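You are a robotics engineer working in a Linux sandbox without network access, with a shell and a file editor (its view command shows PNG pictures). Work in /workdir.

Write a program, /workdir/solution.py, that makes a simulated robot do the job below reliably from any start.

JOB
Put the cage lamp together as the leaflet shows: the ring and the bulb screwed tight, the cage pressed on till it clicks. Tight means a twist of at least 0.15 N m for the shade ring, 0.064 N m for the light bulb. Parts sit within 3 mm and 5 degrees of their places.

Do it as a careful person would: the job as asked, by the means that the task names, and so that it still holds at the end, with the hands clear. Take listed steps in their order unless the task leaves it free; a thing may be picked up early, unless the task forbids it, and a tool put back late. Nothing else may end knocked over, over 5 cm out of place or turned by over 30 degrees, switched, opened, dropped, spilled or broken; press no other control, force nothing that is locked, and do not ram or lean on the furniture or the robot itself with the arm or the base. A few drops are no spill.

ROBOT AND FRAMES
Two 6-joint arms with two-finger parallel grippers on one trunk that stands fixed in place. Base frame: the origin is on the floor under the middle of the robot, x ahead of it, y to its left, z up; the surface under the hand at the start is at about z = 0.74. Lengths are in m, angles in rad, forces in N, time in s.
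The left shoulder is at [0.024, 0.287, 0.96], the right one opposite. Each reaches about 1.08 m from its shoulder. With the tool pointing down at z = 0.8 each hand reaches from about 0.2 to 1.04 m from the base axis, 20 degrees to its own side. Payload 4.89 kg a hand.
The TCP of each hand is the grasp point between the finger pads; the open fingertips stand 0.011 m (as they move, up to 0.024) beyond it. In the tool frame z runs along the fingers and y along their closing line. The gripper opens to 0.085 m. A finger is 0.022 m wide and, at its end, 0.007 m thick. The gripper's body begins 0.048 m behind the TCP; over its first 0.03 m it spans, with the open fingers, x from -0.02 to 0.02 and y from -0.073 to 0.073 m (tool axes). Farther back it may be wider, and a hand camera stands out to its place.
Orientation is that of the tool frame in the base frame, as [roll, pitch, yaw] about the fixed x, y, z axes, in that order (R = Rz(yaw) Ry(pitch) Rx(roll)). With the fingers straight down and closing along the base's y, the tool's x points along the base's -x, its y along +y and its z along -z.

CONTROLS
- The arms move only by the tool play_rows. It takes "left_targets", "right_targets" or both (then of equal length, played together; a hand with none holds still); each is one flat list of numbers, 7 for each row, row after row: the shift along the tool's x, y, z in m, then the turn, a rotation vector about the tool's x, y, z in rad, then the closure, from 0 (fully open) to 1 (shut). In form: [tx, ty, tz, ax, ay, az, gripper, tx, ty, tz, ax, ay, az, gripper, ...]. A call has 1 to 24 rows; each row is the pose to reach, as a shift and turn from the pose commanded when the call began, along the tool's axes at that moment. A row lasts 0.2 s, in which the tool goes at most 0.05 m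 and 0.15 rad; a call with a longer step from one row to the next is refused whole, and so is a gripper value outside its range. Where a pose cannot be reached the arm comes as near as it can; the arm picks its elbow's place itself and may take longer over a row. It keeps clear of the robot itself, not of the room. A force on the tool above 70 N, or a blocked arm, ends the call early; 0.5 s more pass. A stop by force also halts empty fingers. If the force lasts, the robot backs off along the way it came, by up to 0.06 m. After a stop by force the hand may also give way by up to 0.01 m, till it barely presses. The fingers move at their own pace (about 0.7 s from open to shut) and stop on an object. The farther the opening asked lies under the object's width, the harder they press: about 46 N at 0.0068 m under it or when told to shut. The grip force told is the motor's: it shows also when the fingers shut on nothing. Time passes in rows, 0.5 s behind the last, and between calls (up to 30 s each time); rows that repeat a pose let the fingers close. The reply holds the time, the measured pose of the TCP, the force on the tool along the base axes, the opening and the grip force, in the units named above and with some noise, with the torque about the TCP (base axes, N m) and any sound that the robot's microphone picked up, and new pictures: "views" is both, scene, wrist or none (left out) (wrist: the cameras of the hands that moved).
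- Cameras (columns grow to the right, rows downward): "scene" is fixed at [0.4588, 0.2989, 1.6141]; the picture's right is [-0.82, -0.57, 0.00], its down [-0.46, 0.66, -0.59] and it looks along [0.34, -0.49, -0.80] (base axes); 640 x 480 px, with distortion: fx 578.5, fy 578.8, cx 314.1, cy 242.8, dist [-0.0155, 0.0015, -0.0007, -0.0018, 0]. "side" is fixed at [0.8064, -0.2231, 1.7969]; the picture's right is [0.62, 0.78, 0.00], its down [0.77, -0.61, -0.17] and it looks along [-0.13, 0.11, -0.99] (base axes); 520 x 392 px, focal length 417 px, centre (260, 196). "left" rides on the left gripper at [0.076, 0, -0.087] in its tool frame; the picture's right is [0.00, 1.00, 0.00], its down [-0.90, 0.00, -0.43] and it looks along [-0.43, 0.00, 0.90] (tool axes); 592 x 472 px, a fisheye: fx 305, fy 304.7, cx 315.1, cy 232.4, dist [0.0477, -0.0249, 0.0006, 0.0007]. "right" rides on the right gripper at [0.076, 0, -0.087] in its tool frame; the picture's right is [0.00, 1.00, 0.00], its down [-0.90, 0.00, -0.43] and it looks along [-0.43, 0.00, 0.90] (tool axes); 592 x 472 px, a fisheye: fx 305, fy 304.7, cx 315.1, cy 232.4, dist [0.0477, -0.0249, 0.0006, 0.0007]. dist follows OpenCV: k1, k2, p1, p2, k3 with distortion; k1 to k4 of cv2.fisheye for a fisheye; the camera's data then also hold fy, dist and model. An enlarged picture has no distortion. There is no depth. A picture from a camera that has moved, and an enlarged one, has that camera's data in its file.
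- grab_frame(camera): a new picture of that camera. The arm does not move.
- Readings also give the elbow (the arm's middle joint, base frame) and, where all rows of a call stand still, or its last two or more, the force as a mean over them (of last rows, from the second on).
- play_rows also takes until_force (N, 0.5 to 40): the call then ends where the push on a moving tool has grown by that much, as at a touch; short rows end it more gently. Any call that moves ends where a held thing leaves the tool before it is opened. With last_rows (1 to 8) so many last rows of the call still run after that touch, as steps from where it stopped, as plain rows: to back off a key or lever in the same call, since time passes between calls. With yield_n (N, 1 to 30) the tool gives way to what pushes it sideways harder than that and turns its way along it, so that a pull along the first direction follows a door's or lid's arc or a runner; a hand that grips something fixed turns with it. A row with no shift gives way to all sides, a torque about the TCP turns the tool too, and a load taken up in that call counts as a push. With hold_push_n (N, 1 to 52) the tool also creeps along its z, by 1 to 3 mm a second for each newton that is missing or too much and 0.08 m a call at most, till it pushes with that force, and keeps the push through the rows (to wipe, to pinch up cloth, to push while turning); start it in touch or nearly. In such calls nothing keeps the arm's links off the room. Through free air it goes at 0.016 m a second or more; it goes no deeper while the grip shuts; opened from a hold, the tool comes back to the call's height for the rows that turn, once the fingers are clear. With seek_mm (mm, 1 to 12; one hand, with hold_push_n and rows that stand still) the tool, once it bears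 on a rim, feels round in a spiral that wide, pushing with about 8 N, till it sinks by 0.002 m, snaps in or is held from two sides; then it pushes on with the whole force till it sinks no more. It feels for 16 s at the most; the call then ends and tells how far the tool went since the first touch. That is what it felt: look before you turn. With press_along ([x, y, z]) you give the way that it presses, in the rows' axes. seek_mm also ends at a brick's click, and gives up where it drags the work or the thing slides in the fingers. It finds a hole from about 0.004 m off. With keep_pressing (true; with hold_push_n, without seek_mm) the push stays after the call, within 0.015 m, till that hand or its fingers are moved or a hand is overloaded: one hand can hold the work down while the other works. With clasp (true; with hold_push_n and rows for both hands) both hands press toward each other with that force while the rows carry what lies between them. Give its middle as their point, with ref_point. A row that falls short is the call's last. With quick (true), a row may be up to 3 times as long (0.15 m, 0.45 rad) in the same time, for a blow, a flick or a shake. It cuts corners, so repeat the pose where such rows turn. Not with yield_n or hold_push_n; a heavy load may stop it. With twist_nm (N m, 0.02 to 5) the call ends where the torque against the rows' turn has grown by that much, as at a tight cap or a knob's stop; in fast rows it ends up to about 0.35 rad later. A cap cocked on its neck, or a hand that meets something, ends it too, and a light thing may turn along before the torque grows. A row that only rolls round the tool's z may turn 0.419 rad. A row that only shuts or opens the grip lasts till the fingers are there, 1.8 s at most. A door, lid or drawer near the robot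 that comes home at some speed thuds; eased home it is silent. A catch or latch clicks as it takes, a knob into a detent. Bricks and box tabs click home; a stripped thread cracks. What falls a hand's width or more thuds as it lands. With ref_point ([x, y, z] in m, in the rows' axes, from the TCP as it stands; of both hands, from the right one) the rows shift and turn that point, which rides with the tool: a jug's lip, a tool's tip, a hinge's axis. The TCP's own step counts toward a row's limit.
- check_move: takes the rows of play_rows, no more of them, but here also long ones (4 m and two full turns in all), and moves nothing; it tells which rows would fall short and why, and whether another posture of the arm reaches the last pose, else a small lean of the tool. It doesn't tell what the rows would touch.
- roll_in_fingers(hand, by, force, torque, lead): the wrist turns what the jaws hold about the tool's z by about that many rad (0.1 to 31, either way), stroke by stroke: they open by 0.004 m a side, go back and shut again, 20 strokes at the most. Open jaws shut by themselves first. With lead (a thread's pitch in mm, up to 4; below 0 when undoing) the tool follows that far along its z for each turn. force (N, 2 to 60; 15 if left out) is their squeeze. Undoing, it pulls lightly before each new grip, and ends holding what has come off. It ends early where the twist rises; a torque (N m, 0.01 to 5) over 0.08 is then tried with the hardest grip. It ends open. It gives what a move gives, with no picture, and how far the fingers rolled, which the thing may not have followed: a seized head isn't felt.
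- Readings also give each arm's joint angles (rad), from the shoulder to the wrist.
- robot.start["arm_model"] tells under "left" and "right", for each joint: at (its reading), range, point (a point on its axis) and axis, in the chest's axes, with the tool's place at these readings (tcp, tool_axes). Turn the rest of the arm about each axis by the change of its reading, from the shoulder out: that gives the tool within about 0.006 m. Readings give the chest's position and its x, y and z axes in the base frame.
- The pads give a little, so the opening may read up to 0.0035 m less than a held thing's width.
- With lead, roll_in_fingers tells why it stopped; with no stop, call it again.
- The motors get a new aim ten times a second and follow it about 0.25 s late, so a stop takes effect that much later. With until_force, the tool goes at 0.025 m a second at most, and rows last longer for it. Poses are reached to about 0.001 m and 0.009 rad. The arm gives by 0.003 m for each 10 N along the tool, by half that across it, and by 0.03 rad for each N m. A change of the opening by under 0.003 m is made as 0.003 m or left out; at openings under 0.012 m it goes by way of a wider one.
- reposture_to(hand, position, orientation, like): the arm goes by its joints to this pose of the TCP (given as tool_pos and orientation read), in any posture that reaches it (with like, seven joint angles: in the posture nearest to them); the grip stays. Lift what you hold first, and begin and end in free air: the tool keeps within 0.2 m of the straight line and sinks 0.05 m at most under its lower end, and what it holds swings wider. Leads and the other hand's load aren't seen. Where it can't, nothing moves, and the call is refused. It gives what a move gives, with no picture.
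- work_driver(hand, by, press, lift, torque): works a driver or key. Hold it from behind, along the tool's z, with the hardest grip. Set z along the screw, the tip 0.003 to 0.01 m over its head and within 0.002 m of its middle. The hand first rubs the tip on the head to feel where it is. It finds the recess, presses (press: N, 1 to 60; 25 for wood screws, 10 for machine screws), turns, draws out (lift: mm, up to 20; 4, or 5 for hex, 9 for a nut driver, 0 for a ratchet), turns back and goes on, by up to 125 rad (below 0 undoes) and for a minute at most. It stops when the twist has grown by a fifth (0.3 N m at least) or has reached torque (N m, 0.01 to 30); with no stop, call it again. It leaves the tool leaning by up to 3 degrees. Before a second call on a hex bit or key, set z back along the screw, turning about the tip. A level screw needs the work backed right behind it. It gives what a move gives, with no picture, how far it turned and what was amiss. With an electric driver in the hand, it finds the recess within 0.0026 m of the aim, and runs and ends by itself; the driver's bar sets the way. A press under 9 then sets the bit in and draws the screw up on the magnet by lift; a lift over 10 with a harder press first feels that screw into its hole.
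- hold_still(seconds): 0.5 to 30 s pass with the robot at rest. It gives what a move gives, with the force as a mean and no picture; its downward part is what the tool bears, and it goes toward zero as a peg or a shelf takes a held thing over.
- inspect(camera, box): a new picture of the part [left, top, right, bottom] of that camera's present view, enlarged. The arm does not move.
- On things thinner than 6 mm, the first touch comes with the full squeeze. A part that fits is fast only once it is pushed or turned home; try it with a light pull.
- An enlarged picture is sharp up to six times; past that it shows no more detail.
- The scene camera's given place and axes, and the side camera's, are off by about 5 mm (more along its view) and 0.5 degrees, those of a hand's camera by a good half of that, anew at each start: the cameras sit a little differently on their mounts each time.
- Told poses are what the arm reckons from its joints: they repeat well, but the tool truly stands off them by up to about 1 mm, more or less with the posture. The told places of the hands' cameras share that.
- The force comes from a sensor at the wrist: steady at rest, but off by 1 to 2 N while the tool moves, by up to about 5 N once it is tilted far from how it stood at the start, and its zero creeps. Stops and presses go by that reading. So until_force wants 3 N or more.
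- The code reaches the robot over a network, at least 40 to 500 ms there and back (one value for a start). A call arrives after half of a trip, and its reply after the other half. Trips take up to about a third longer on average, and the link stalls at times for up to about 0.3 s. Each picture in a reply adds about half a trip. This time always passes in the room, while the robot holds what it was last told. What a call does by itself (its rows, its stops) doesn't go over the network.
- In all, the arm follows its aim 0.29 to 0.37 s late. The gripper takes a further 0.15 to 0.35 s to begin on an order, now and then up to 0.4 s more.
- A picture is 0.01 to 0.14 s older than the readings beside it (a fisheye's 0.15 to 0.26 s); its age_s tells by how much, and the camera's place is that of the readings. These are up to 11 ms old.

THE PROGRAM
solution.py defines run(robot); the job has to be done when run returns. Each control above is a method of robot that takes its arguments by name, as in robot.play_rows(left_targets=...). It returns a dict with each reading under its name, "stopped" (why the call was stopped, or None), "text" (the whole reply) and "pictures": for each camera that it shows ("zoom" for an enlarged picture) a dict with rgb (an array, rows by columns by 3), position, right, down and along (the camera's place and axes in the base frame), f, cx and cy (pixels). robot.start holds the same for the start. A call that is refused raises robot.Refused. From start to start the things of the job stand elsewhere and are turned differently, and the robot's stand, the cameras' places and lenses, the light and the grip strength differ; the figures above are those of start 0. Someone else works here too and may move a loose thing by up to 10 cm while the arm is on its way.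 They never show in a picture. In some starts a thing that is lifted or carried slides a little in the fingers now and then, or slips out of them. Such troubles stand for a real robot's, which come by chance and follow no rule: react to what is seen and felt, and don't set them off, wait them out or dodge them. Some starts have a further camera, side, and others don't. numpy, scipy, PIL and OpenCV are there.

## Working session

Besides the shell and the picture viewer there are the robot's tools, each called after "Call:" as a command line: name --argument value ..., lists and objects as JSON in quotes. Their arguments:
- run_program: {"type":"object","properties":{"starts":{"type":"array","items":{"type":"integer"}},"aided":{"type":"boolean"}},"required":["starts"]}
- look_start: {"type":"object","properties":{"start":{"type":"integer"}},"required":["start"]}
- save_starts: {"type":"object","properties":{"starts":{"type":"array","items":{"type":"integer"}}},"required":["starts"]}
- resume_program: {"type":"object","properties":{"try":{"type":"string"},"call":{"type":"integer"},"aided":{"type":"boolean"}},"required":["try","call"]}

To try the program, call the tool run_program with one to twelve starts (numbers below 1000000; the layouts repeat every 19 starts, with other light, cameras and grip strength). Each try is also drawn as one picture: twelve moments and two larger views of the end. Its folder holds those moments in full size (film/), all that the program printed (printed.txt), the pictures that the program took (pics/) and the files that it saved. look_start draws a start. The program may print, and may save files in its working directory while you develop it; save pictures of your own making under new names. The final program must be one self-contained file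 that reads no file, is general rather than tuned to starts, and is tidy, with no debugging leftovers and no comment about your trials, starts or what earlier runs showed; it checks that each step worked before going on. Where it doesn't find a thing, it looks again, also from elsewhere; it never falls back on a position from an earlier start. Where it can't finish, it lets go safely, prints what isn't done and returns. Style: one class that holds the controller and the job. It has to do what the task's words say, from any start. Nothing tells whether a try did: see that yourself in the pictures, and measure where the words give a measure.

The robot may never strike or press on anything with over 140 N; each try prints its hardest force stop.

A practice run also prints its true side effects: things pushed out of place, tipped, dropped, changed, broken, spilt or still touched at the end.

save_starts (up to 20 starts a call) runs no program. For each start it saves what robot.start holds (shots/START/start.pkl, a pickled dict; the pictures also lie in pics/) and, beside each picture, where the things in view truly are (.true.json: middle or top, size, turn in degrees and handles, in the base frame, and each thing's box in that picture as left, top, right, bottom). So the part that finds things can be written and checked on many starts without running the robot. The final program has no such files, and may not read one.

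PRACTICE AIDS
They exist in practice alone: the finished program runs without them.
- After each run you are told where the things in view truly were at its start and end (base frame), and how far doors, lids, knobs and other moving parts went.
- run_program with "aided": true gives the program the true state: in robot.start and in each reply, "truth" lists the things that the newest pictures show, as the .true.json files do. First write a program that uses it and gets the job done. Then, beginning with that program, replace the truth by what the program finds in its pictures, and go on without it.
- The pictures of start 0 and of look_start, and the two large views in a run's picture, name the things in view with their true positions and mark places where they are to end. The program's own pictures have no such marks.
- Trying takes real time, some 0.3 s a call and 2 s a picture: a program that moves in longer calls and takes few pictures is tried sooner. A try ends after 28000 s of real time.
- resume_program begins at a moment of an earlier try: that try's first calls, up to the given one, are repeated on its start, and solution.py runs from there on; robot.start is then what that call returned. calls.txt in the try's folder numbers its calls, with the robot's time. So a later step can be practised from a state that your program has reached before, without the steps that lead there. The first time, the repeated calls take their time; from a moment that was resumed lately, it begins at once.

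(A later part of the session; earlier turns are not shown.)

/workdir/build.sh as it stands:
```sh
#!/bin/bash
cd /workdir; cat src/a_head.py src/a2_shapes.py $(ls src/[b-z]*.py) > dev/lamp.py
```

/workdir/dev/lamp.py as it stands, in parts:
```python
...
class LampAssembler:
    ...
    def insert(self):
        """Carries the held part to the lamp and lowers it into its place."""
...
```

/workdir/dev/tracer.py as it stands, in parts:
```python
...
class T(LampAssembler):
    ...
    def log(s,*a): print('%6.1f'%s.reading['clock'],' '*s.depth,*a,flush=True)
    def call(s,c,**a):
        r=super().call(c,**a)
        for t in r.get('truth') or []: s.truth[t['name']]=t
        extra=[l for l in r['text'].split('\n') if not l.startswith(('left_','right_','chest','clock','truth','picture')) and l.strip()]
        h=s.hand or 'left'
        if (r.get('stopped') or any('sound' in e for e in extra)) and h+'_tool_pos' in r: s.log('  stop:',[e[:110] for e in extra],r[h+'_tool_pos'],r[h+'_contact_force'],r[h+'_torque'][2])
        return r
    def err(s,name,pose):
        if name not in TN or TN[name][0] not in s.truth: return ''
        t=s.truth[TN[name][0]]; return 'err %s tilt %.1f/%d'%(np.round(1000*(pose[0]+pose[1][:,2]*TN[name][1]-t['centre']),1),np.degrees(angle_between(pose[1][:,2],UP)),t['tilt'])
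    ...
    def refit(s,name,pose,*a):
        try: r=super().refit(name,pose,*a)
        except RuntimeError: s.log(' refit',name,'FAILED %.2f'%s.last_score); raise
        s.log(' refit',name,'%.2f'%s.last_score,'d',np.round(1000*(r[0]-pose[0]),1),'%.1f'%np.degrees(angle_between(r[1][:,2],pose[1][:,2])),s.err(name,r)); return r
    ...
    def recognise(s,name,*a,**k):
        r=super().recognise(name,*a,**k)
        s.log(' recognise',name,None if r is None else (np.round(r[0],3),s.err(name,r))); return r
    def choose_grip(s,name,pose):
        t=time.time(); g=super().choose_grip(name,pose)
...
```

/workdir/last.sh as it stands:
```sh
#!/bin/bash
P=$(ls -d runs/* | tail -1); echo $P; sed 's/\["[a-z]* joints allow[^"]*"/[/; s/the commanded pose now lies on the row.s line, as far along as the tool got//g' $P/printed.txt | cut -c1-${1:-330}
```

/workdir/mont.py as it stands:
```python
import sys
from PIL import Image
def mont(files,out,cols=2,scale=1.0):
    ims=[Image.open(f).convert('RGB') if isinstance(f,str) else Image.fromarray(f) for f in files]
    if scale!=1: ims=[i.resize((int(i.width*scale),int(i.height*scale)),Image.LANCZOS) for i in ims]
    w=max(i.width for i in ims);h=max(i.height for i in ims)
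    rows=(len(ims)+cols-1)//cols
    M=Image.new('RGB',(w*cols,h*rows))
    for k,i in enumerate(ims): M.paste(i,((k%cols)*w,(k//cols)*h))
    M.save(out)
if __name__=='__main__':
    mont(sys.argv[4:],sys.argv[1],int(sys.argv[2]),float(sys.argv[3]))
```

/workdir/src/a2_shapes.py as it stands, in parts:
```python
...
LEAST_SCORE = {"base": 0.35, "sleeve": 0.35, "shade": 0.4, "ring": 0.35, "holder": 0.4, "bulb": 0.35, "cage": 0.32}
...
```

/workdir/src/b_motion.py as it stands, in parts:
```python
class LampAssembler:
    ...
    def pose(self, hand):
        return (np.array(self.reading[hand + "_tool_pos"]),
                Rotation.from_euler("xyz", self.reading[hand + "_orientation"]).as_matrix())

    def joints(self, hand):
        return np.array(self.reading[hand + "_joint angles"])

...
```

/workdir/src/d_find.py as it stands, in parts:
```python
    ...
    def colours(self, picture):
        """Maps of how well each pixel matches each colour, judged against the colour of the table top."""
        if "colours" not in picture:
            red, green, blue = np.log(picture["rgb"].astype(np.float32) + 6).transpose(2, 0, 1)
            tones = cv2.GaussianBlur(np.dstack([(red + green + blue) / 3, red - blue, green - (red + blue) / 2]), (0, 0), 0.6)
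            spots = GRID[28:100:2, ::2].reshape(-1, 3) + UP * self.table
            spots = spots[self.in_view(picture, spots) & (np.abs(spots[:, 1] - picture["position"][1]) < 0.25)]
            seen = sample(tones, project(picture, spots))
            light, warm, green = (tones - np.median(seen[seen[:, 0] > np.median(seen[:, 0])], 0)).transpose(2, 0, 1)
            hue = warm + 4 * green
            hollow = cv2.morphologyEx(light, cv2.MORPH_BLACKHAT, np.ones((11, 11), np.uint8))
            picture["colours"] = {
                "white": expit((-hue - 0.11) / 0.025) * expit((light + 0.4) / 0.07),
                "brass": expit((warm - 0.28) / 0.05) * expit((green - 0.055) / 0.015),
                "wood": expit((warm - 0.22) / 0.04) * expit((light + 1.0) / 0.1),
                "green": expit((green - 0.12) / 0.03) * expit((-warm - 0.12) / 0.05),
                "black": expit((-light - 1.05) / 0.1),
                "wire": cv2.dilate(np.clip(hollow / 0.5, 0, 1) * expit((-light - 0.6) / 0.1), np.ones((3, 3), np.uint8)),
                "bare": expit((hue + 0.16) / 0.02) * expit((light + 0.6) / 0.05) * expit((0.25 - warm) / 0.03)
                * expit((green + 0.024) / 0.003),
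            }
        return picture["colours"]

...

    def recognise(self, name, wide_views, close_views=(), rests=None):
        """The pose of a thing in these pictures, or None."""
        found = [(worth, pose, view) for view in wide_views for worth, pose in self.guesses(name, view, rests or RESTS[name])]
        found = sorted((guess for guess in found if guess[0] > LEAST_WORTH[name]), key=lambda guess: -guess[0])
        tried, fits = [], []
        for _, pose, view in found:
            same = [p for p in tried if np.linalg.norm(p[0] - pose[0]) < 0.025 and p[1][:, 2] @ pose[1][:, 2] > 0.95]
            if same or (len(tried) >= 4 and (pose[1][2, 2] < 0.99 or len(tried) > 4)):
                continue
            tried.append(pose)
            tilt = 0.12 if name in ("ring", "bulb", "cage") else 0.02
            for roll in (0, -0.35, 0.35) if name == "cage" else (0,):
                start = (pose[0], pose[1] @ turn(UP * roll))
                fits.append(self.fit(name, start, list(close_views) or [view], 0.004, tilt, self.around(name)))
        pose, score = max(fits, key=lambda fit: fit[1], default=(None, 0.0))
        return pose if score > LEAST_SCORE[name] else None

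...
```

Call:
run_program --starts '[2]' --aided true

```text
start 2: the program crashed; ended at 469 s after 206 calls; force stops 0; side effects: none; picture: runs/013_start2/film.png
truly, at the start (base frame, m): lamp base middle [0.841, 0.118, 0.781], turned 7.0 degrees; brass sleeve middle [0.735, 0.3, 0.761], turned -90.0 degrees; enamel shade middle [0.905, 0.333, 0.764], turned 61.0 degrees; shade ring middle [0.724, -0.215, 0.755], turned -18.0 degrees; light bulb middle [0.711, -0.356, 0.76], turned -177.0 degrees; wire cage middle [0.953, -0.226, 0.778], turned -161.0 degrees; bulb board middle [0.82, -0.221, 0.752], turned -76.0 degrees; shade board middle [0.825, 0.3, 0.743], turned -90.0 degrees
truly, at the end (base frame, m): lamp base middle [0.732, 0.054, 0.781], turned 7.0 degrees; brass sleeve middle [0.731, 0.053, 0.779], turned -91.0 degrees; enamel shade middle [0.732, 0.053, 0.812], turned -34.0 degrees; shade ring middle [0.732, 0.054, 0.806], turned -25.0 degrees; light bulb middle [0.711, -0.356, 0.76], turned -177.0 degrees; wire cage middle [0.953, -0.226, 0.778], turned -161.0 degrees; bulb board middle [0.82, -0.221, 0.752], turned -76.0 degrees; shade board middle [0.825, 0.3, 0.743], turned -90.0 degrees
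0s
 257.6     refit ring 0.68 d [-0.1  0.3 -0.4] 0.2 err [0.1 0.1 0. ] tilt 1.2/0
 270.9     hold 0.0536 [0.1, 0.2, 2.5]
 273.1     refit ring 0.52 d [ 0.5  0.  -1.4] 0.3 err [ 0.6  0.3 -0.9] tilt 1.4/0
 273.1   insert
 281.3     refit ring 0.55 d [ 0.1 -0.2  0.3] 0.1 err [ 0.4 -0.3 -0.9] tilt 0.3/2
 281.3     lamp 0.75 d [ 0.3 -1.7 -0.1] err [-0.   0.  -0.8] tilt 0.0/0
 284.6     refit ring 0.55 d [ 0.3  0.1 -0.2] 0.0 err [ 0.3 -0.2 -1.3] tilt 0.3/2
 284.6     lamp 0.74 d [0.2 0.1 0. ] err [ 0.2  0.2 -0.8] tilt 0.0/0
 293.4      stop: ["right joints allow a turn about the tool's z of: [2.618, -3.491]", 'stopped in row 13 (right hand): the force on the tool changed by as much as was asked; the commanded pose now '] [0.7301, 0.0537, 0.8314] [-0.6, -1.5, 0.5] 0.01
 297.8  screw ring
 301.6    lamp 0.74 d [ 0.1  0.2 -0.5] err [ 0.3  0.3 -1.3] tilt 0.0/0
 301.6    refit ring 0.67 d [-0.4 -0.2  0.9] 0.5 err [-0.2  0.  -0.9] tilt 0.5/0
 318.8    hold 0.0539 [-1.3, -2.0, 0.9]
 353.9    hold 0.0536 [-1.1, -0.4, -0.2]
 396.5    hold 0.0528 [-0.6, 0.1, -0.3]
 435.2    hold 0.0536 [-0.6, -0.5, -0.6]
 445.6     stop: ["right joints allow a turn about the tool's z of: [3.142, -2.967]", 'stopped in row 10 (right hand): the torque grew by the amount asked; the commanded pose is now the measured on'] [0.7312, 0.0537, 0.8228] [1.4, 0.3, 0.9] -0.16
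 455.5  put_on bulb
 455.5   pick bulb
 467.1     recognise bulb None
 467.1    !! pick the bulb is no longer where it was
 467.1   !! put_on the bulb is no longer where it was
Traceback (most recent call last):
  File "solution.py", line 10, in run
    d.put_on(n)
    ~~~~~~~~^^^
  File "/workdir/dev/tracer.py", line 42, in f
    try: return getattr(LampAssembler,n)(s,*a,**k)
                ~~~~~~~~~~~~~~~~~~~~~~~~^^^^^^^^^^
  File "/workdir/dev/lamp.py", line 1084, in put_on
    if not self.pick(name):
           ~~~~~~~~~^^^^^^
  File "/workdir/dev/tracer.py", line 42, in f
    try: return getattr(LampAssembler,n)(s,*a,**k)
                ~~~~~~~~~~~~~~~~~~~~~~~~^^^^^^^^^^
  File "/workdir/dev/lamp.py", line 1006, in pick
    pose = self.locate(name)
  File "/workdir/dev/lamp.py", line 937, in locate
    raise RuntimeError(f"the {name} is no longer where it was")
RuntimeError: the bulb is no longer where it was
```

```bash
cd /workdir && wc -l src/* && sed -i "s/'truth','picture'))/'truth','picture')) and 'joints allow' not in l/" dev/tracer.py; ./last.sh 200 | head -70; ls runs/013_start2/pics | tail -8; cat runs/013_start2/calls.txt | tail -60 | head -40 | tr '\n' ';'
```

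```text
  159 src/a2_shapes.py
   73 src/a_head.py
  175 src/b_motion.py
  162 src/c_fit.py
  130 src/d_find.py
  145 src/e_plan.py
  136 src/f_look.py
  154 src/g_job.py
 1134 total
runs/013_start2
   0.0  survey
   9.1    recognise base (array([0.841, 0.116, 0.742]), 'err [-0.4 -1.9  1.9] tilt 0.2/0')
   9.1    recognise sleeve (array([0.735, 0.299, 0.746]), 'err [-0.6 -1.1 -0.3] tilt 0.5/0')
   9.1    recognise shade (array([0.905, 0.332, 0.745]), 'err [ 0.4 -1.5 -0.5] tilt 0.3/0')
   9.1    recognise ring (array([ 0.726, -0.219,  0.745]), 'err [ 1.7 -4.7 -0.7] tilt 5.8/0')
   9.1    recognise holder (array([ 0.819, -0.225,  0.747]), '')
   9.1    recognise bulb (array([ 0.709, -0.322,  0.749]), 'err [ 2.7 -4.8 -1.4] tilt 75.5/78')
   9.1    recognise cage (array([ 0.97 , -0.282,  0.769]), 'err [-0.5 -4.7 -2.5] tilt 83.6/84')
  21.3  place_base
  27.2    recognise base (array([0.84 , 0.118, 0.745]), 'err [-1.3 -0.2  4.7] tilt 0.2/0')
  27.2   pick base
  31.7     recognise base (array([0.84 , 0.118, 0.745]), 'err [-1.3  0.   4.5] tilt 0.1/0')
  31.7     grip base ('left', 'cost 0.00', 'direct', True, 'w', 0.0388, 0.057, 'z', array([ 0., -0., -1.]), 'x', array([-1.,  0., -0.]), 'lean 0.00') 0.0s
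  37.0     refit base 0.83 d [ 0.7 -0.3  0.3] 0.2 err [-0.7 -0.4  4.9] tilt 0.3/0
  49.4     hold 0.0383 [0.0, 1.8, 0.1]
  51.3     refit base 0.80 d [ 0.2 -0.5 -0.3] 0.2 err [-0.7 -0.5  4.5] tilt 0.5/0
  51.3   put_down
  57.4      stop: [, 'stopped in row 6 (left hand): the force on the tool changed by as much as was asked; the commanded pose now li'] [0.7296, 0.0537, 0.8201] [0.6, 0.0, -5.7] -0.01
  61.5  calibrate_camera right
  98.8    calib [ 0.0016  0.0036 -0.0018 -0.0016 -0.0011 -0.0004] [0.7312 0.053  0.7392] 0.00020014625927903659
  98.8  calibrate_camera left
 138.9    calib [-0.0015  0.002   0.0046 -0.0002  0.0036 -0.0004] [0.7309 0.0547 0.7399] 0.00022913649857411806
 138.9  put_on sleeve
 138.9   pick sleeve
 144.9     recognise sleeve (array([0.735, 0.301, 0.745]), 'err [ 0.1  1.2 -1.4] tilt 0.2/0')
 144.9     grip sleeve ('left', 'cost 0.00', 'direct', True, 'w', 0.049, 0.067, 'z', array([ 0.,  0., -1.]), 'x', array([-1., -0., -0.]), 'lean 0.00') 0.0s
 149.9     refit sleeve 0.73 d [-0.1  0.2  0.3] 0.3 err [-0.1  1.3 -1.2] tilt 0.5/0
 163.1     hold 0.0487 [0.5, -0.4, 0.0]
 165.4     refit sleeve 0.74 d [0.1 1.2 0.2] 0.2 err [-0.2  1.6 -0.8] tilt 0.7/0
 165.4   insert
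 171.1     refit sleeve 0.73 d [-0.1  0.3  0.1] 0.2 err [ 0.   0.8 -0.6] tilt 0.1/0
 171.1     lamp 0.72 d [-0.4 -0.2  0.1] err [-0.5  1.5 -0. ] tilt 0.0/0
 185.6      stop: [, 'stopped in row 11 (left hand): the force on the tool changed by as much as was asked; the commanded pose now l'] [0.7307, 0.0531, 0.789] [-0.3, 0.4, 0.9] 0.01
 189.7  put_on shade
 189.7   pick shade
 195.3     recognise shade (array([0.904, 0.334, 0.745]), 'err [-0.5  1.4 -0.6] tilt 0.0/0')
 195.3     grip shade ('left', 'cost 0.00', 'direct', True, 'w', 0.0036, 0.022, 'z', array([ 0.,  0., -1.]), 'x', array([-1.,  0., -0.]), 'lean 0.00') 0.0s
 200.9     refit shade 0.81 d [ 0.1 -0.1 -0.1] 0.1 err [-0.4  1.3 -0.7] tilt 0.2/0
 213.4     hold 0.002 [-0.4, -0.9, 1.2]
 215.7     refit shade 0.69 d [ 4.5  0.2 -0.5] 0.1 err [ 0.2  1.5 -1.8] tilt 0.1/0
 215.7   insert
 226.1     refit shade 0.60 d [-1.1  0.8 -0.3] 0.2 err [ 0.5  1.3 -1.7] tilt 0.3/0
 226.1     lamp 0.44 d [ 0.1  0.1 -0.5] err [-0.3  1.6 -0.5] tilt 0.0/0
 229.3     refit shade 0.60 d [-0.1 -0.  -0.2] 0.1 err [ 0.4  1.2 -1.3] tilt 0.3/1
 229.3     lamp 0.37 d [-0.   0.1 -0.2] err [-0.3  1.7 -0.7] tilt 0.0/0
 239.3      stop: [, 'stopped in row 21 (left hand): the force on the tool changed by as much as was asked; the commanded pose now l'] [0.6556, 0.0572, 0.8416] [0.6, -0.2, 0.6] -0.02
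 243.3  put_on ring
 243.3   pick ring
 252.3     recognise ring (array([ 0.724, -0.215,  0.746]), 'err [ 0.3 -0.2  0.4] tilt 1.2/0')
 252.3     grip ring ('right', 'cost 0.00', 'direct', True, 'w', 0.0536, 0.072, 'z', array([ 0.02,  0.01, -1.  ]), 'x', array([-1.  ,  0.  , -0.02]), 'lean 0.00') 0.0s
 257.6     refit ring 0.68 d [-0.1  0.3 -0.4] 0.2 err [0.1 0.1 0. ] tilt 1.2/0
 270.9     hold 0.0536 [0.1, 0.2, 2.5]
 273.1     refit ring 0.52 d [ 0.5  0.  -1.4] 0.3 err [ 0.6  0.3 -0.9] tilt 1.4/0
 273.1   insert
 281.3     refit ring 0.55 d [ 0.1 -0.2  0.3] 0.1 err [ 0.4 -0.3 -0.9] tilt 0.3/2
 281.3     lamp 0.75 d [ 0.3 -1.7 -0.1] err [-0.   0.  -0.8] tilt 0.0/0
 284.6     refit ring 0.55 d [ 0.3  0.1 -0.2] 0.0 err [ 0.3 -0.2 -1.3] tilt 0.3/2
 284.6     lamp 0.74 d [0.2 0.1 0. ] err [ 0.2  0.2 -0.8] tilt 0.0/0
 293.4      stop: [, 'stopped in row 13 (right hand): the force on the tool changed by as much as was asked; the commanded pose now '] [0.7301, 0.0537, 0.8314] [-0.6, -1.5, 0.5] 0.01
 297.8  screw ring
 301.6    lamp 0.74 d [ 0.1  0.2 -0.5] err [ 0.3  0.3 -1.3] tilt 0.0/0
 301.6    refit ring 0.67 d [-0.4 -0.2  0.9] 0.5 err [-0.2  0.  -0.9] tilt 0.5/0
 318.8    hold 0.0539 [-1.3, -2.0, 0.9]
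 353.9    hold 0.0536 [-1.1, -0.4, -0.2]
 396.5    hold 0.0528 [-0.6, 0.1, -0.3]
 435.2    hold 0.0536 [-0.6, -0.5, -0.6]
 445.6     stop: [, 'stopped in row 10 (right hand): the torque grew by the amount asked; the commanded pose is now the measured on'] [0.7312, 0.0537, 0.8228] [1.4, 0.3, 0.9] -0.16
 455.5  put_on bulb
 455.5   pick bulb
241_right.json
241_right.png
242_zoom.json
242_zoom.png
245_right.json
245_right.png
246_zoom.json
246_zoom.png
147 302.0 s inspect;148 302.8 s inspect;149 306.0 s play_rows;150 307.6 s play_rows;151 309.3 s play_rows;152 312.8 s play_rows;153 314.6 s play_rows;154 317.1 s play_rows;155 318.8 s play_rows;156 321.0 s play_rows;157 326.5 s play_rows;158 331.9 s play_rows;159 336.3 s play_rows;160 338.4 s play_rows;161 342.7 s play_rows;162 344.4 s play_rows;163 346.1 s play_rows;164 348.0 s play_rows;165 349.7 s play_rows;166 352.3 s play_rows;167 353.9 s play_rows;168 356.1 s play_rows;169 364.8 s play_rows;170 373.9 s play_rows;171 379.0 s play_rows;172 381.1 s play_rows;173 385.4 s play_rows;174 387.1 s play_rows;175 388.8 s play_rows;176 390.5 s play_rows;177 392.2 s play_rows;178 394.8 s play_rows;179 396.5 s play_rows;180 398.6 s play_rows;181 406.9 s play_rows;182 413.2 s play_rows;183 417.7 s play_rows;184 419.8 s play_rows;185 424.1 s play_rows;186 425.8 s play_rows;
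```

```bash
cd /workdir && python - <<'E'
s=open('dev/tracer.py').read()
s=s.replace("""        r=super().recognise(name,*a,**k)
""","""        r=super().recognise(name,*a,**k)
        if r is None and name!='holder' or (name in('bulb','cage') and len(a)>1): s.dump('rec_'+name+('_fail' if r is None else ''),(name,a,k))
""")
s=s.replace("""    def err(s""","""    def dump(s,tag,x):
        def strip(o):
            if isinstance(o,dict): return {k:strip(v) for k,v in o.items() if k not in('smooth','colours')}
            if isinstance(o,(list,tuple)): return type(o)(strip(v) for v in o)
            return o
        pickle.dump((strip(x),{k:v for k,v in s.__dict__.items() if k in('things','on_lamp','hand','held','table','leaflet','bare','mount','closure','first_place')},{k:v for k,v in s.reading.items() if k!='pictures'},dict(s.truth)),open('%04d_%s.pkl'%(s.reading['clock'],tag),'wb'))
    def twist(s):
        t=super().twist(); s.log(' twist',t,'j7 %.2f'%s.joints(s.hand)[6],'z',s.pose(s.hand)[0][2],s.reading[s.hand+'_contact_force']); return t
    def err(s""",1)
s=s.replace("except RuntimeError: s.log(' refit',name,'FAILED %.2f'%s.last_score); raise","except RuntimeError: s.log(' refit',name,'FAILED %.2f'%s.last_score); s.dump('refit_fail',(name,pose,a,s.last_pics)); raise")
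open('dev/tracer.py','w').write(s)
E
python mont.py v/a.png 2 1 runs/013_start2/pics/24{1_right,2_zoom,5_right,6_zoom}.png
```

```text
(no output)
```

View /workdir/v/a.png

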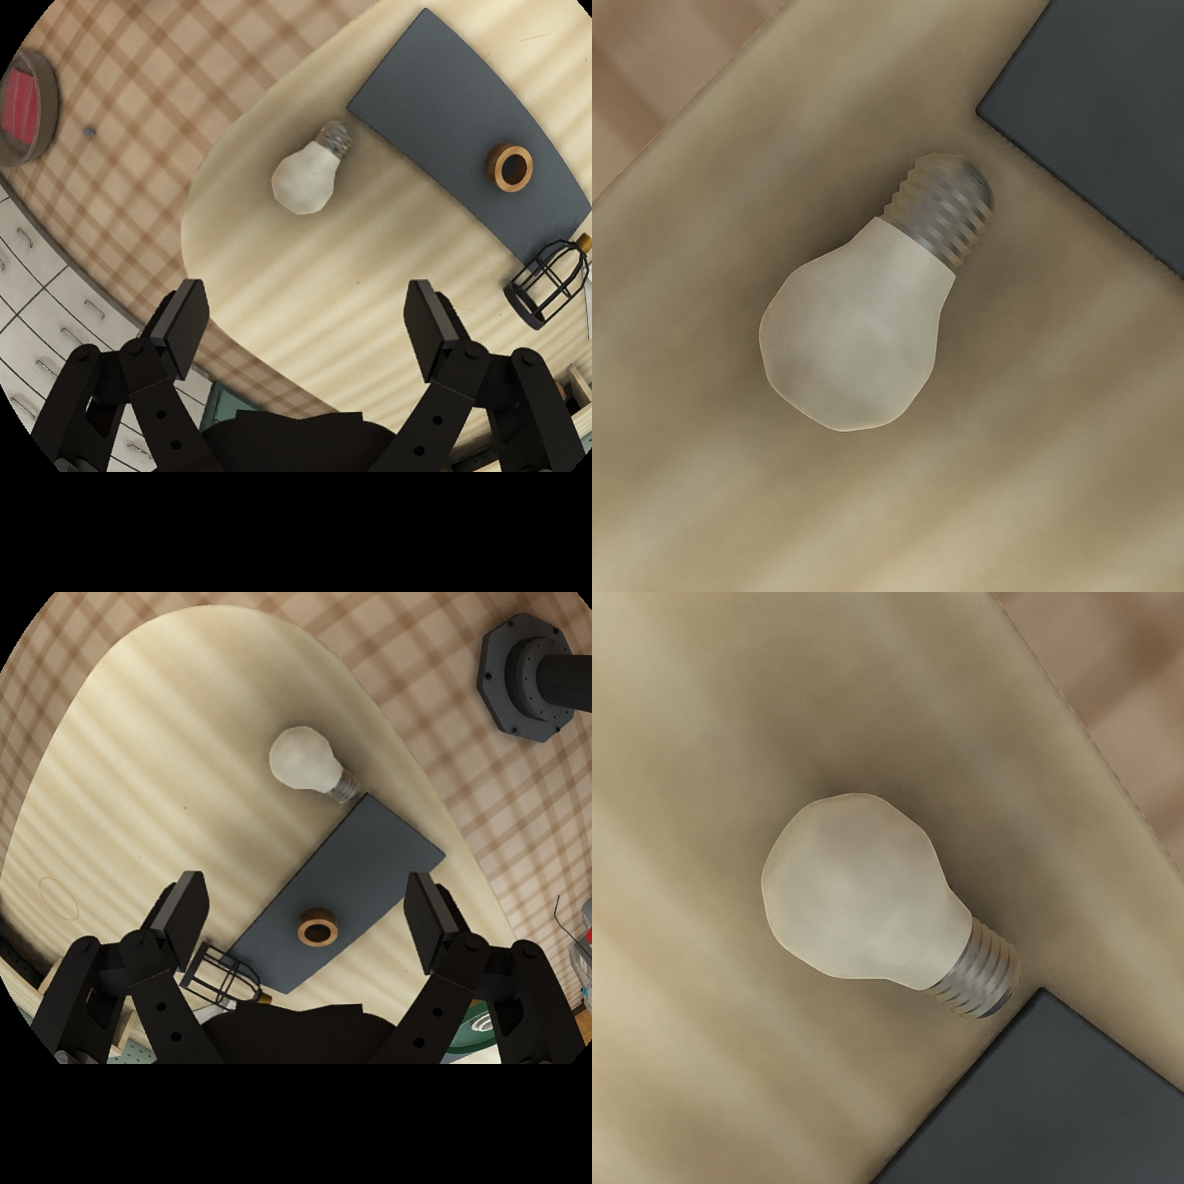

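```bash
cd /workdir && python - <<'E'
s=open('src/d_find.py').read()
old=s[s.index('            light, warm, green = (tones - np.median'):s.index('            hollow = ')]
new='''            tones -= np.median(seen[seen[:, 0] > np.median(seen[:, 0])], 0)
            wood = (tones[..., 0] > -0.65) & (np.abs(tones[..., 1] - 0.05) < 0.15) & (np.abs(tones[..., 2]) < 0.018)
            near = cv2.GaussianBlur(np.dstack([tones, np.ones_like(red)]) * wood[..., None], (0, 0), 22)
            light, warm, green = (tones - near[..., :3] / (near[..., 3:] + 0.03)).transpose(2, 0, 1)
            hue = warm + 4 * green
'''
s=s.replace(old,new)
s=s.replace("def recognise(self, name, wide_views, close_views=(), rests=None):","def recognise(self, name, wide_views, close_views=(), rests=None):")
s=s.replace("        tried, fits = [], []\n","        if close_views:\n            found.insert(min(len(found), 1), (0, self.things[name], None))\n        tried, fits = [], []\n")
s=s.replace("        return pose if score > LEAST_SCORE[name] else None","        self.debug = (found[0][0] if found else 0, score, len(tried))\n        return pose if score > LEAST_SCORE[name] else None")
open('src/d_find.py','w').write(s)
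s=open('dev/tracer.py').read()
s=s.replace("s.log(' recognise',name,","s.log(' recognise',name,'%.2f/%.2f/%d'%s.debug,")
open('dev/tracer.py','w').write(s)
E
./build.sh; python /tmp/j.py | cut -c1-220
```

```text
 0 | ba 0.92/0.77/2 e3 | sl 0.94/0.66/1 e3 | sh 0.98/0.57/1 e4 | ri 0.99/0.71/1 e2 | bu 1.86/0.68/5 e5 a0 | ca 2.00/0.54/4 e2 a0 | ho 0.97/0.67/1 4.4s
 1 | ba 0.84/0.77/1 e5 | sl 0.84/0.71/1 e3 | sh 0.97/0.58/1 e2 | ri 1.00/0.75/1 e5 | bu 1.79/0.80/5 e6 a3 | ca 1.99/0.50/4 e4 a1 | holder none 4.2s
 2 | ba 0.76/0.78/2 e3 | sl 0.97/0.63/1 e1 | sh 0.96/0.53/1 e1 | ri 0.98/0.86/1 e4 | bu 1.95/0.66/5 e4 a3 | ca 2.17/0.57/4 e5 a0 | ho 0.96/0.71/1 4.6s
 3 | ba 0.84/0.77/2 e7 | sl 0.94/0.68/1 e4 | sh 0.99/0.55/1 e6 | ri 1.00/0.86/1 e1 | bu 1.69/0.66/5 e8 a0 | ca 1.97/0.45/3 e3 a0 | holder none 3.8s
 4 | ba 0.85/0.72/1 e4 | sl 0.84/0.69/1 e0 | sh 0.98/0.66/1 e2 | ri 1.00/0.65/1 e4 | bu 1.83/0.75/5 e3 a4 | ca 2.11/0.50/4 e4 a0 | ho 0.96/0.71/1 4.4s
 5 | ba 0.82/0.75/1 e2 | sl 0.89/0.67/1 e3 | sh 0.98/0.61/1 e3 | ri 1.00/0.84/1 e2 | bu 1.75/0.76/5 e4 a2 | ca 1.84/0.69/5 e7 a0 | ho 0.91/0.67/1 5.2s
 6 | ba 0.82/0.74/1 e1 | sl 0.96/0.69/1 e3 | sh 0.98/0.57/1 e3 | ri 0.97/0.75/2 e1 | bu 1.78/0.69/5 e6 a2 | ca 1.89/0.53/5 e1 a0 | ho 0.96/0.60/1 4.6s
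 7 | ba 0.80/0.76/1 e2 | sl 0.94/0.59/1 e0 | sh 0.97/0.54/1 e1 | ri 0.99/0.76/1 e2 | bu 1.95/0.77/5 e3 a4 | ca 2.05/0.54/4 e2 a0 | ho 0.97/0.69/1 4.3s
 8 | ba 0.82/0.82/1 e4 | sl 0.99/0.59/1 e3 | sh 0.98/0.58/1 e3 | ri 0.97/0.63/1 e7 | bu 2.00/0.96/5 e6 a0 | ca 2.15/0.59/5 e6 a1 | holder none 4.3s
 9 | ba 0.80/0.77/1 e6 | sl 0.98/0.68/1 e6 | sh 0.98/0.60/1 e7 | ri 1.00/0.86/1 e2 | bu 1.85/0.65/5 e13 a9 | ca 2.07/0.52/4 e3 a0 | ho 0.95/0.69/1 4.5s
29 | ba 0.84/0.74/1 e2 | sl 0.97/0.69/1 e3 | sh 0.97/0.70/1 e3 | ri 0.99/0.86/1 e1 | bu 1.90/0.70/5 e2 a10 | ca 2.14/0.61/3 e2 a0 | ho 0.97/0.72/1 3.7s
30 | ba 0.84/0.73/1 e2 | sl 0.86/0.68/1 e4 | sh 0.97/0.64/1 e4 | ri 1.00/0.82/1 e2 | bu 1.80/0.81/5 e3 a4 | ca 2.02/0.51/3 e2 a0 | holder none 3.5s
31 | ba 0.82/0.67/1 e2 | sl 0.99/0.45/1 e3 | sh 0.98/0.51/1 e2 | ri 0.99/0.71/1 e4 | bu 1.66/0.62/5 e4 a3 | ca 1.92/0.51/4 e4 a0 | ho 0.97/0.67/1 4.4s
32 | ba 0.83/0.72/1 e3 | sl 0.99/0.69/1 e4 | sh 0.98/0.63/1 e5 | ri 1.00/0.79/1 e2 | bu 1.81/0.79/5 e2 a1 | ca 1.66/0.42/4 e3 a0 | ho 0.97/0.63/1 4.0s
33 | ba 0.86/0.78/2 e2 | sl 0.94/0.42/1 e4 | sh 0.96/0.57/1 e2 | ri 0.99/0.75/1 e5 | bu 1.52/0.77/5 e6 a2 | ca 1.70/0.40/2 e9 a2 | ho 0.88/0.69/1 3.2s
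34 | ba 0.84/0.80/1 e1 | sl 0.93/0.75/1 e3 | sh 0.98/0.54/1 e3 | ri 0.98/0.83/1 e3 | bu 1.96/0.84/5 e1 a2 | ca 2.00/0.48/4 e1 a0 | ho 0.95/0.73/1 4.3s
35 | ba 0.89/0.76/1 e3 | sl 0.99/0.70/1 e1 | sh 0.98/0.57/1 e2 | ri 0.96/0.73/2 e3 | bu 1.86/0.75/5 e3 a0 | cage none | ho 0.96/0.74/1 2.4s
36 | ba 0.87/0.72/1 e3 | sl 0.85/0.68/1 e2 | sh 0.98/0.56/1 e2 | ri 1.00/0.84/1 e3 | bu 1.83/0.80/5 e5 a1 | ca 1.94/0.46/2 e4 a0 | ho 0.95/0.72/1 3.0s
37 | ba 0.83/0.76/2 e2 | sl 0.84/0.41/1 e5 | sh 0.96/0.55/1 e2 | ri 1.00/0.74/1 e2 | bu 1.91/0.46/5 e1 a7 | ca 1.99/0.53/3 e2 a1 | ho 0.98/0.63/1 3.8s
```

Call:
run_program --starts '[2,0]' --aided true

```text
start 2: the program ran to its end; ended at 732 s after 314 calls; force stops 0; side effects: none; picture: runs/014_start2/film.png
truly, at the start (base frame, m): lamp base middle [0.841, 0.118, 0.781], turned 7.0 degrees; brass sleeve middle [0.735, 0.3, 0.761], turned -90.0 degrees; enamel shade middle [0.905, 0.333, 0.764], turned 61.0 degrees; shade ring middle [0.724, -0.215, 0.755], turned -18.0 degrees; light bulb middle [0.711, -0.356, 0.76], turned -177.0 degrees; wire cage middle [0.953, -0.226, 0.778], turned -161.0 degrees; bulb board middle [0.82, -0.221, 0.752], turned -76.0 degrees; shade board middle [0.825, 0.3, 0.743], turned -90.0 degrees
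truly, at the end (base frame, m): lamp base middle [0.731, 0.052, 0.781], turned 8.0 degrees; brass sleeve middle [0.731, 0.052, 0.779], turned -90.0 degrees; enamel shade middle [0.732, 0.052, 0.812], turned -46.0 degrees; shade ring middle [0.731, 0.052, 0.806], turned -27.0 degrees; light bulb middle [0.731, 0.052, 0.838], turned -95.0 degrees; wire cage middle [0.731, 0.052, 0.853], turned 133.0 degrees; bulb board middle [0.82, -0.221, 0.752], turned -76.0 degrees; shade board middle [0.825, 0.3, 0.743], turned -90.0 degrees; lamp leaflet middle [1.134, 0.035, 0.873], turned -92.0 degrees
60 d [-0.7  0.8 -1. ] 0.8 err [ 0.6 -0.8 -1.6] tilt 76.4/78
 487.8   insert
 499.4     refit bulb 0.59 d [-2.1 -1.8 -1. ] 1.1 err [ 1.  -0.  -0.7] tilt 1.1/1
 499.4     lamp 0.72 d [ 0.8 -0.2  0.6] err [ 0.7 -0.5 -0.9] tilt 0.0/0
 502.5     refit bulb 0.53 d [ 0.4  0.4 -0.1] 0.6 err [ 0.7  0.5 -0.9] tilt 0.4/1
 502.5     lamp 0.72 d [-0.3  0.   0.1] err [ 0.4 -0.5 -0.7] tilt 0.0/0
 511.4      stop: ['stopped in row 14 (right hand): the force on the tool changed by as much as was asked; the commanded pose now '] [0.7263, 0.0502, 0.8768] [1.1, -0.5, 1.7] 0.1
 515.5  screw bulb
 519.2    lamp 0.68 d [-0.  -0.3 -0. ] err [ 0.4 -0.8 -0.8] tilt 0.0/0
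 519.2    refit bulb 0.83 d [-0.1 -0.1  1. ] 0.0 err [ 0.2 -0.8 -0.2] tilt 0.0/0
 525.3    twist 0.0 j7 -2.80 z 0.9168 [-0.6, -0.8, -0.3]
 536.5    hold 0.0452 [-0.9, 2.6, -0.2]
 563.7    twist 0.0 j7 -2.80 z 0.8606 [-0.3, 0.0, -0.4]
 573.0    hold 0.0461 [-1.4, 2.4, 1.2]
 599.8    twist -0.02 j7 -2.80 z 0.8583 [-0.2, -0.3, -0.4]
 609.1    hold 0.0455 [-0.7, -0.3, -1.1]
 635.0    twist -0.01 j7 -2.80 z 0.8541 [-0.6, -0.2, -0.3]
 644.2    hold 0.0447 [0.1, -0.4, -0.8]
 656.9     stop: ['stopped in row 7 (right hand): the torque grew by the amount asked; the commanded pose is now the measured one'] [0.7319, 0.0525, 0.8571] [-0.3, -0.3, -0.2] -0.12
 658.6    twist 0.08 j7 -0.30 z 0.857 [-3.0, -2.6, 14.2]
 660.3    twist 0.1 j7 -0.27 z 0.857 [-2.6, -2.0, 11.0]
 664.9  put_on cage
 664.9   pick cage
 676.3     recognise cage 2.12/0.56/4 (array([ 0.971, -0.277,  0.771]), 'err [ 0.1  0.5 -0.8] tilt 83.5/84')
 676.3     grip cage ('right', 'cost 1.06', 'direct', True, 'w', 0.0638, 0.082, 'z', array([ 0.22, -0.61, -0.76]), 'x', array([ 0.25, -0.72,  0.65]), 'lean 0.75') 0.0s
 685.7     refit cage 0.58 d [ 0.1 -0.5 -0.4] 0.1 err [ 0.2  0.  -1. ] tilt 83.4/84
 699.2     hold 0.0647 [-0.4, -0.8, -0.1]
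 701.5     refit cage 0.64 d [ 1.9  0.3 -0. ] 0.5 err [ 0.1 -0.2 -1.7] tilt 83.7/84
 701.5   insert
 711.7     refit cage 0.62 d [-0.6 -0.6 -0.1] 0.2 err [ 0.7  0.2 -1.3] tilt 0.4/0
 711.7     lamp 0.71 d [ 0.8 -0.2  0.1] err [ 0.2  0.1 -0.7] tilt 0.0/0
 719.2     refit cage 0.64 d [0.1 0.1 0.1] 0.1 err [ 1.2 -0.3 -1. ] tilt 0.2/0
 719.2     lamp 0.63 d [-0.  -0.3 -0.5] err [ 0.2 -0.2 -1.1] tilt 0.0/0
 731.7  {'base': 0.0, 'sleeve': np.float64(0.022978874466299537), 'shade': np.float64(0.052697063056180604), 'ring': np.float64(0.057446867738718765), 'bulb': np.float64(0.05873597257023255), 'cage': np.float64(0.06188203997774011)}

start 0: the program ran to its end; ended at 616 s after 322 calls; force stops 0; side effects: none; picture: runs/014_start0/film.png
truly, at the start (base frame, m): lamp base middle [0.81, -0.183, 0.781], turned -177.0 degrees; brass sleeve middle [0.723, 0.114, 0.761], turned -86.0 degrees; enamel shade middle [0.858, 0.123, 0.764], turned -86.0 degrees; shade ring middle [0.686, -0.418, 0.755], turned -16.0 degrees; light bulb middle [0.81, -0.414, 0.765], turned 4.0 degrees; wire cage middle [0.875, -0.432, 0.776], turned -152.0 degrees; bulb board middle [0.786, -0.38, 0.752], turned -85.0 degrees; shade board middle [0.813, 0.12, 0.743], turned -86.0 degrees
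truly, at the end (base frame, m): lamp base middle [0.719, -0.063, 0.781], turned -177.0 degrees; brass sleeve middle [0.719, -0.062, 0.779], turned -72.0 degrees; enamel shade middle [0.718, -0.063, 0.812], turned 169.0 degrees; shade ring middle [0.719, -0.063, 0.806], turned -21.0 degrees; light bulb middle [0.719, -0.063, 0.838], turned -161.0 degrees; wire cage middle [0.719, -0.063, 0.853], turned 131.0 degrees; shade board middle [0.813, 0.12, 0.743], turned -86.0 degrees; bulb board middle [0.786, -0.38, 0.752], turned -85.0 degrees; lamp leaflet middle [1.076, -0.102, 0.873], turned -87.0 degrees
-0.4  0.6 -1.3] tilt 0.0/0
 416.2     refit bulb 0.57 d [ 0.2 -0.1  0.2] 0.2 err [ 0.7  1.2 -1.3] tilt 0.1/1
 416.2     lamp 0.70 d [0.1 0.1 0.2] err [-0.4  0.7 -1.1] tilt 0.0/0
 422.8      stop: ['stopped in row 13 (right hand): the force on the tool changed by as much as was asked; the commanded pose now '] [0.7122, -0.0657, 0.8753] [1.8, -1.4, 2.9] 0.14
 426.1  screw bulb
 429.3    lamp 0.69 d [-0.5 -0.5  0.4] err [-0.9  0.2 -0.8] tilt 0.0/0
 429.3    refit bulb 0.81 d [-0.1 -0.3  0.7] 0.1 err [-1.  -0.  -0.7] tilt 0.1/0
 433.6    twist 0.0 j7 -2.80 z 0.9172 [0.6, -0.6, -0.6]
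 442.7    hold 0.0452 [0.7, -0.7, -0.7]
 470.2    twist 0.0 j7 -2.80 z 0.8607 [1.0, -0.9, -0.6]
 477.7    hold 0.0461 [1.1, -1.7, -1.1]
 500.6    twist 0.0 j7 -2.80 z 0.8578 [1.0, -1.3, -1.2]
 508.1    hold 0.0455 [1.3, -1.1, -1.1]
 532.4    twist -0.01 j7 -2.79 z 0.8546 [0.9, -1.3, -1.9]
 539.8    hold 0.0445 [0.7, -0.8, -1.0]
 550.1     stop: ['stopped in row 6 (right hand): the torque grew by the amount asked; the commanded pose is now the measured one'] [0.7192, -0.0628, 0.8577] [1.6, -0.7, -0.1] -0.09
 551.4    twist 0.09 j7 -0.34 z 0.8577 [-2.1, -2.4, 13.1]
 552.7    twist 0.08 j7 -0.31 z 0.8576 [-1.8, -2.4, 11.5]
 554.0    twist 0.1 j7 -0.28 z 0.8576 [-1.3, -1.5, 11.2]
 557.7  put_on cage
 557.7   pick cage
 567.4     recognise cage 1.97/0.55/3 (array([ 0.901, -0.478,  0.769]), 'err [-0.2  1.3 -2.3] tilt 85.0/85')
 567.4     grip cage ('right', 'cost 1.28', 'direct', True, 'w', 0.0638, 0.082, 'z', array([ 0.45, -0.52, -0.73]), 'x', array([ 0.22, -0.72,  0.65]), 'lean 0.75') 0.1s
 577.0     refit cage 0.57 d [ 0.3 -0.7  1. ] 0.1 err [ 0.1  0.6 -1.2] tilt 84.9/85
 587.8     hold 0.0648 [2.0, -2.1, 1.5]
 589.7     refit cage 0.63 d [-0.6 -0.7  0.2] 0.5 err [-0.2  0.2 -2.2] tilt 85.4/85
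 589.7   insert
 598.3     refit cage 0.56 d [-5.4 -2.7 -1.5] 0.9 err [ 0.4  0.7 -1. ] tilt 0.9/1
 598.3     lamp 0.71 d [0.2 0.4 0.4] err [-0.7  0.6 -0.3] tilt 0.0/0
 600.2     refit cage 0.55 d [-0.2 -0.3  0.1] 0.2 err [ 0.4  1.2 -1. ] tilt 0.3/0
 600.2     lamp 0.71 d [-0.2 -0.1  0. ] err [-0.9  0.5 -0.3] tilt 0.0/0
 605.9     refit cage 0.61 d [0.2 0.  0.2] 0.2 err [ 0.3  0.8 -1.5] tilt 0.2/0
 605.9     lamp 0.68 d [-0.2 -0.3 -0.1] err [-1.1  0.2 -0.4] tilt 0.0/0
 615.7  {'base': 0.0, 'sleeve': np.float64(0.023244211092935063), 'shade': np.float64(0.052221732035283575), 'ring': np.float64(0.05673043576007819), 'bulb': np.float64(0.058603485547453094), 'cage': np.float64(0.06222288434381951)}
```

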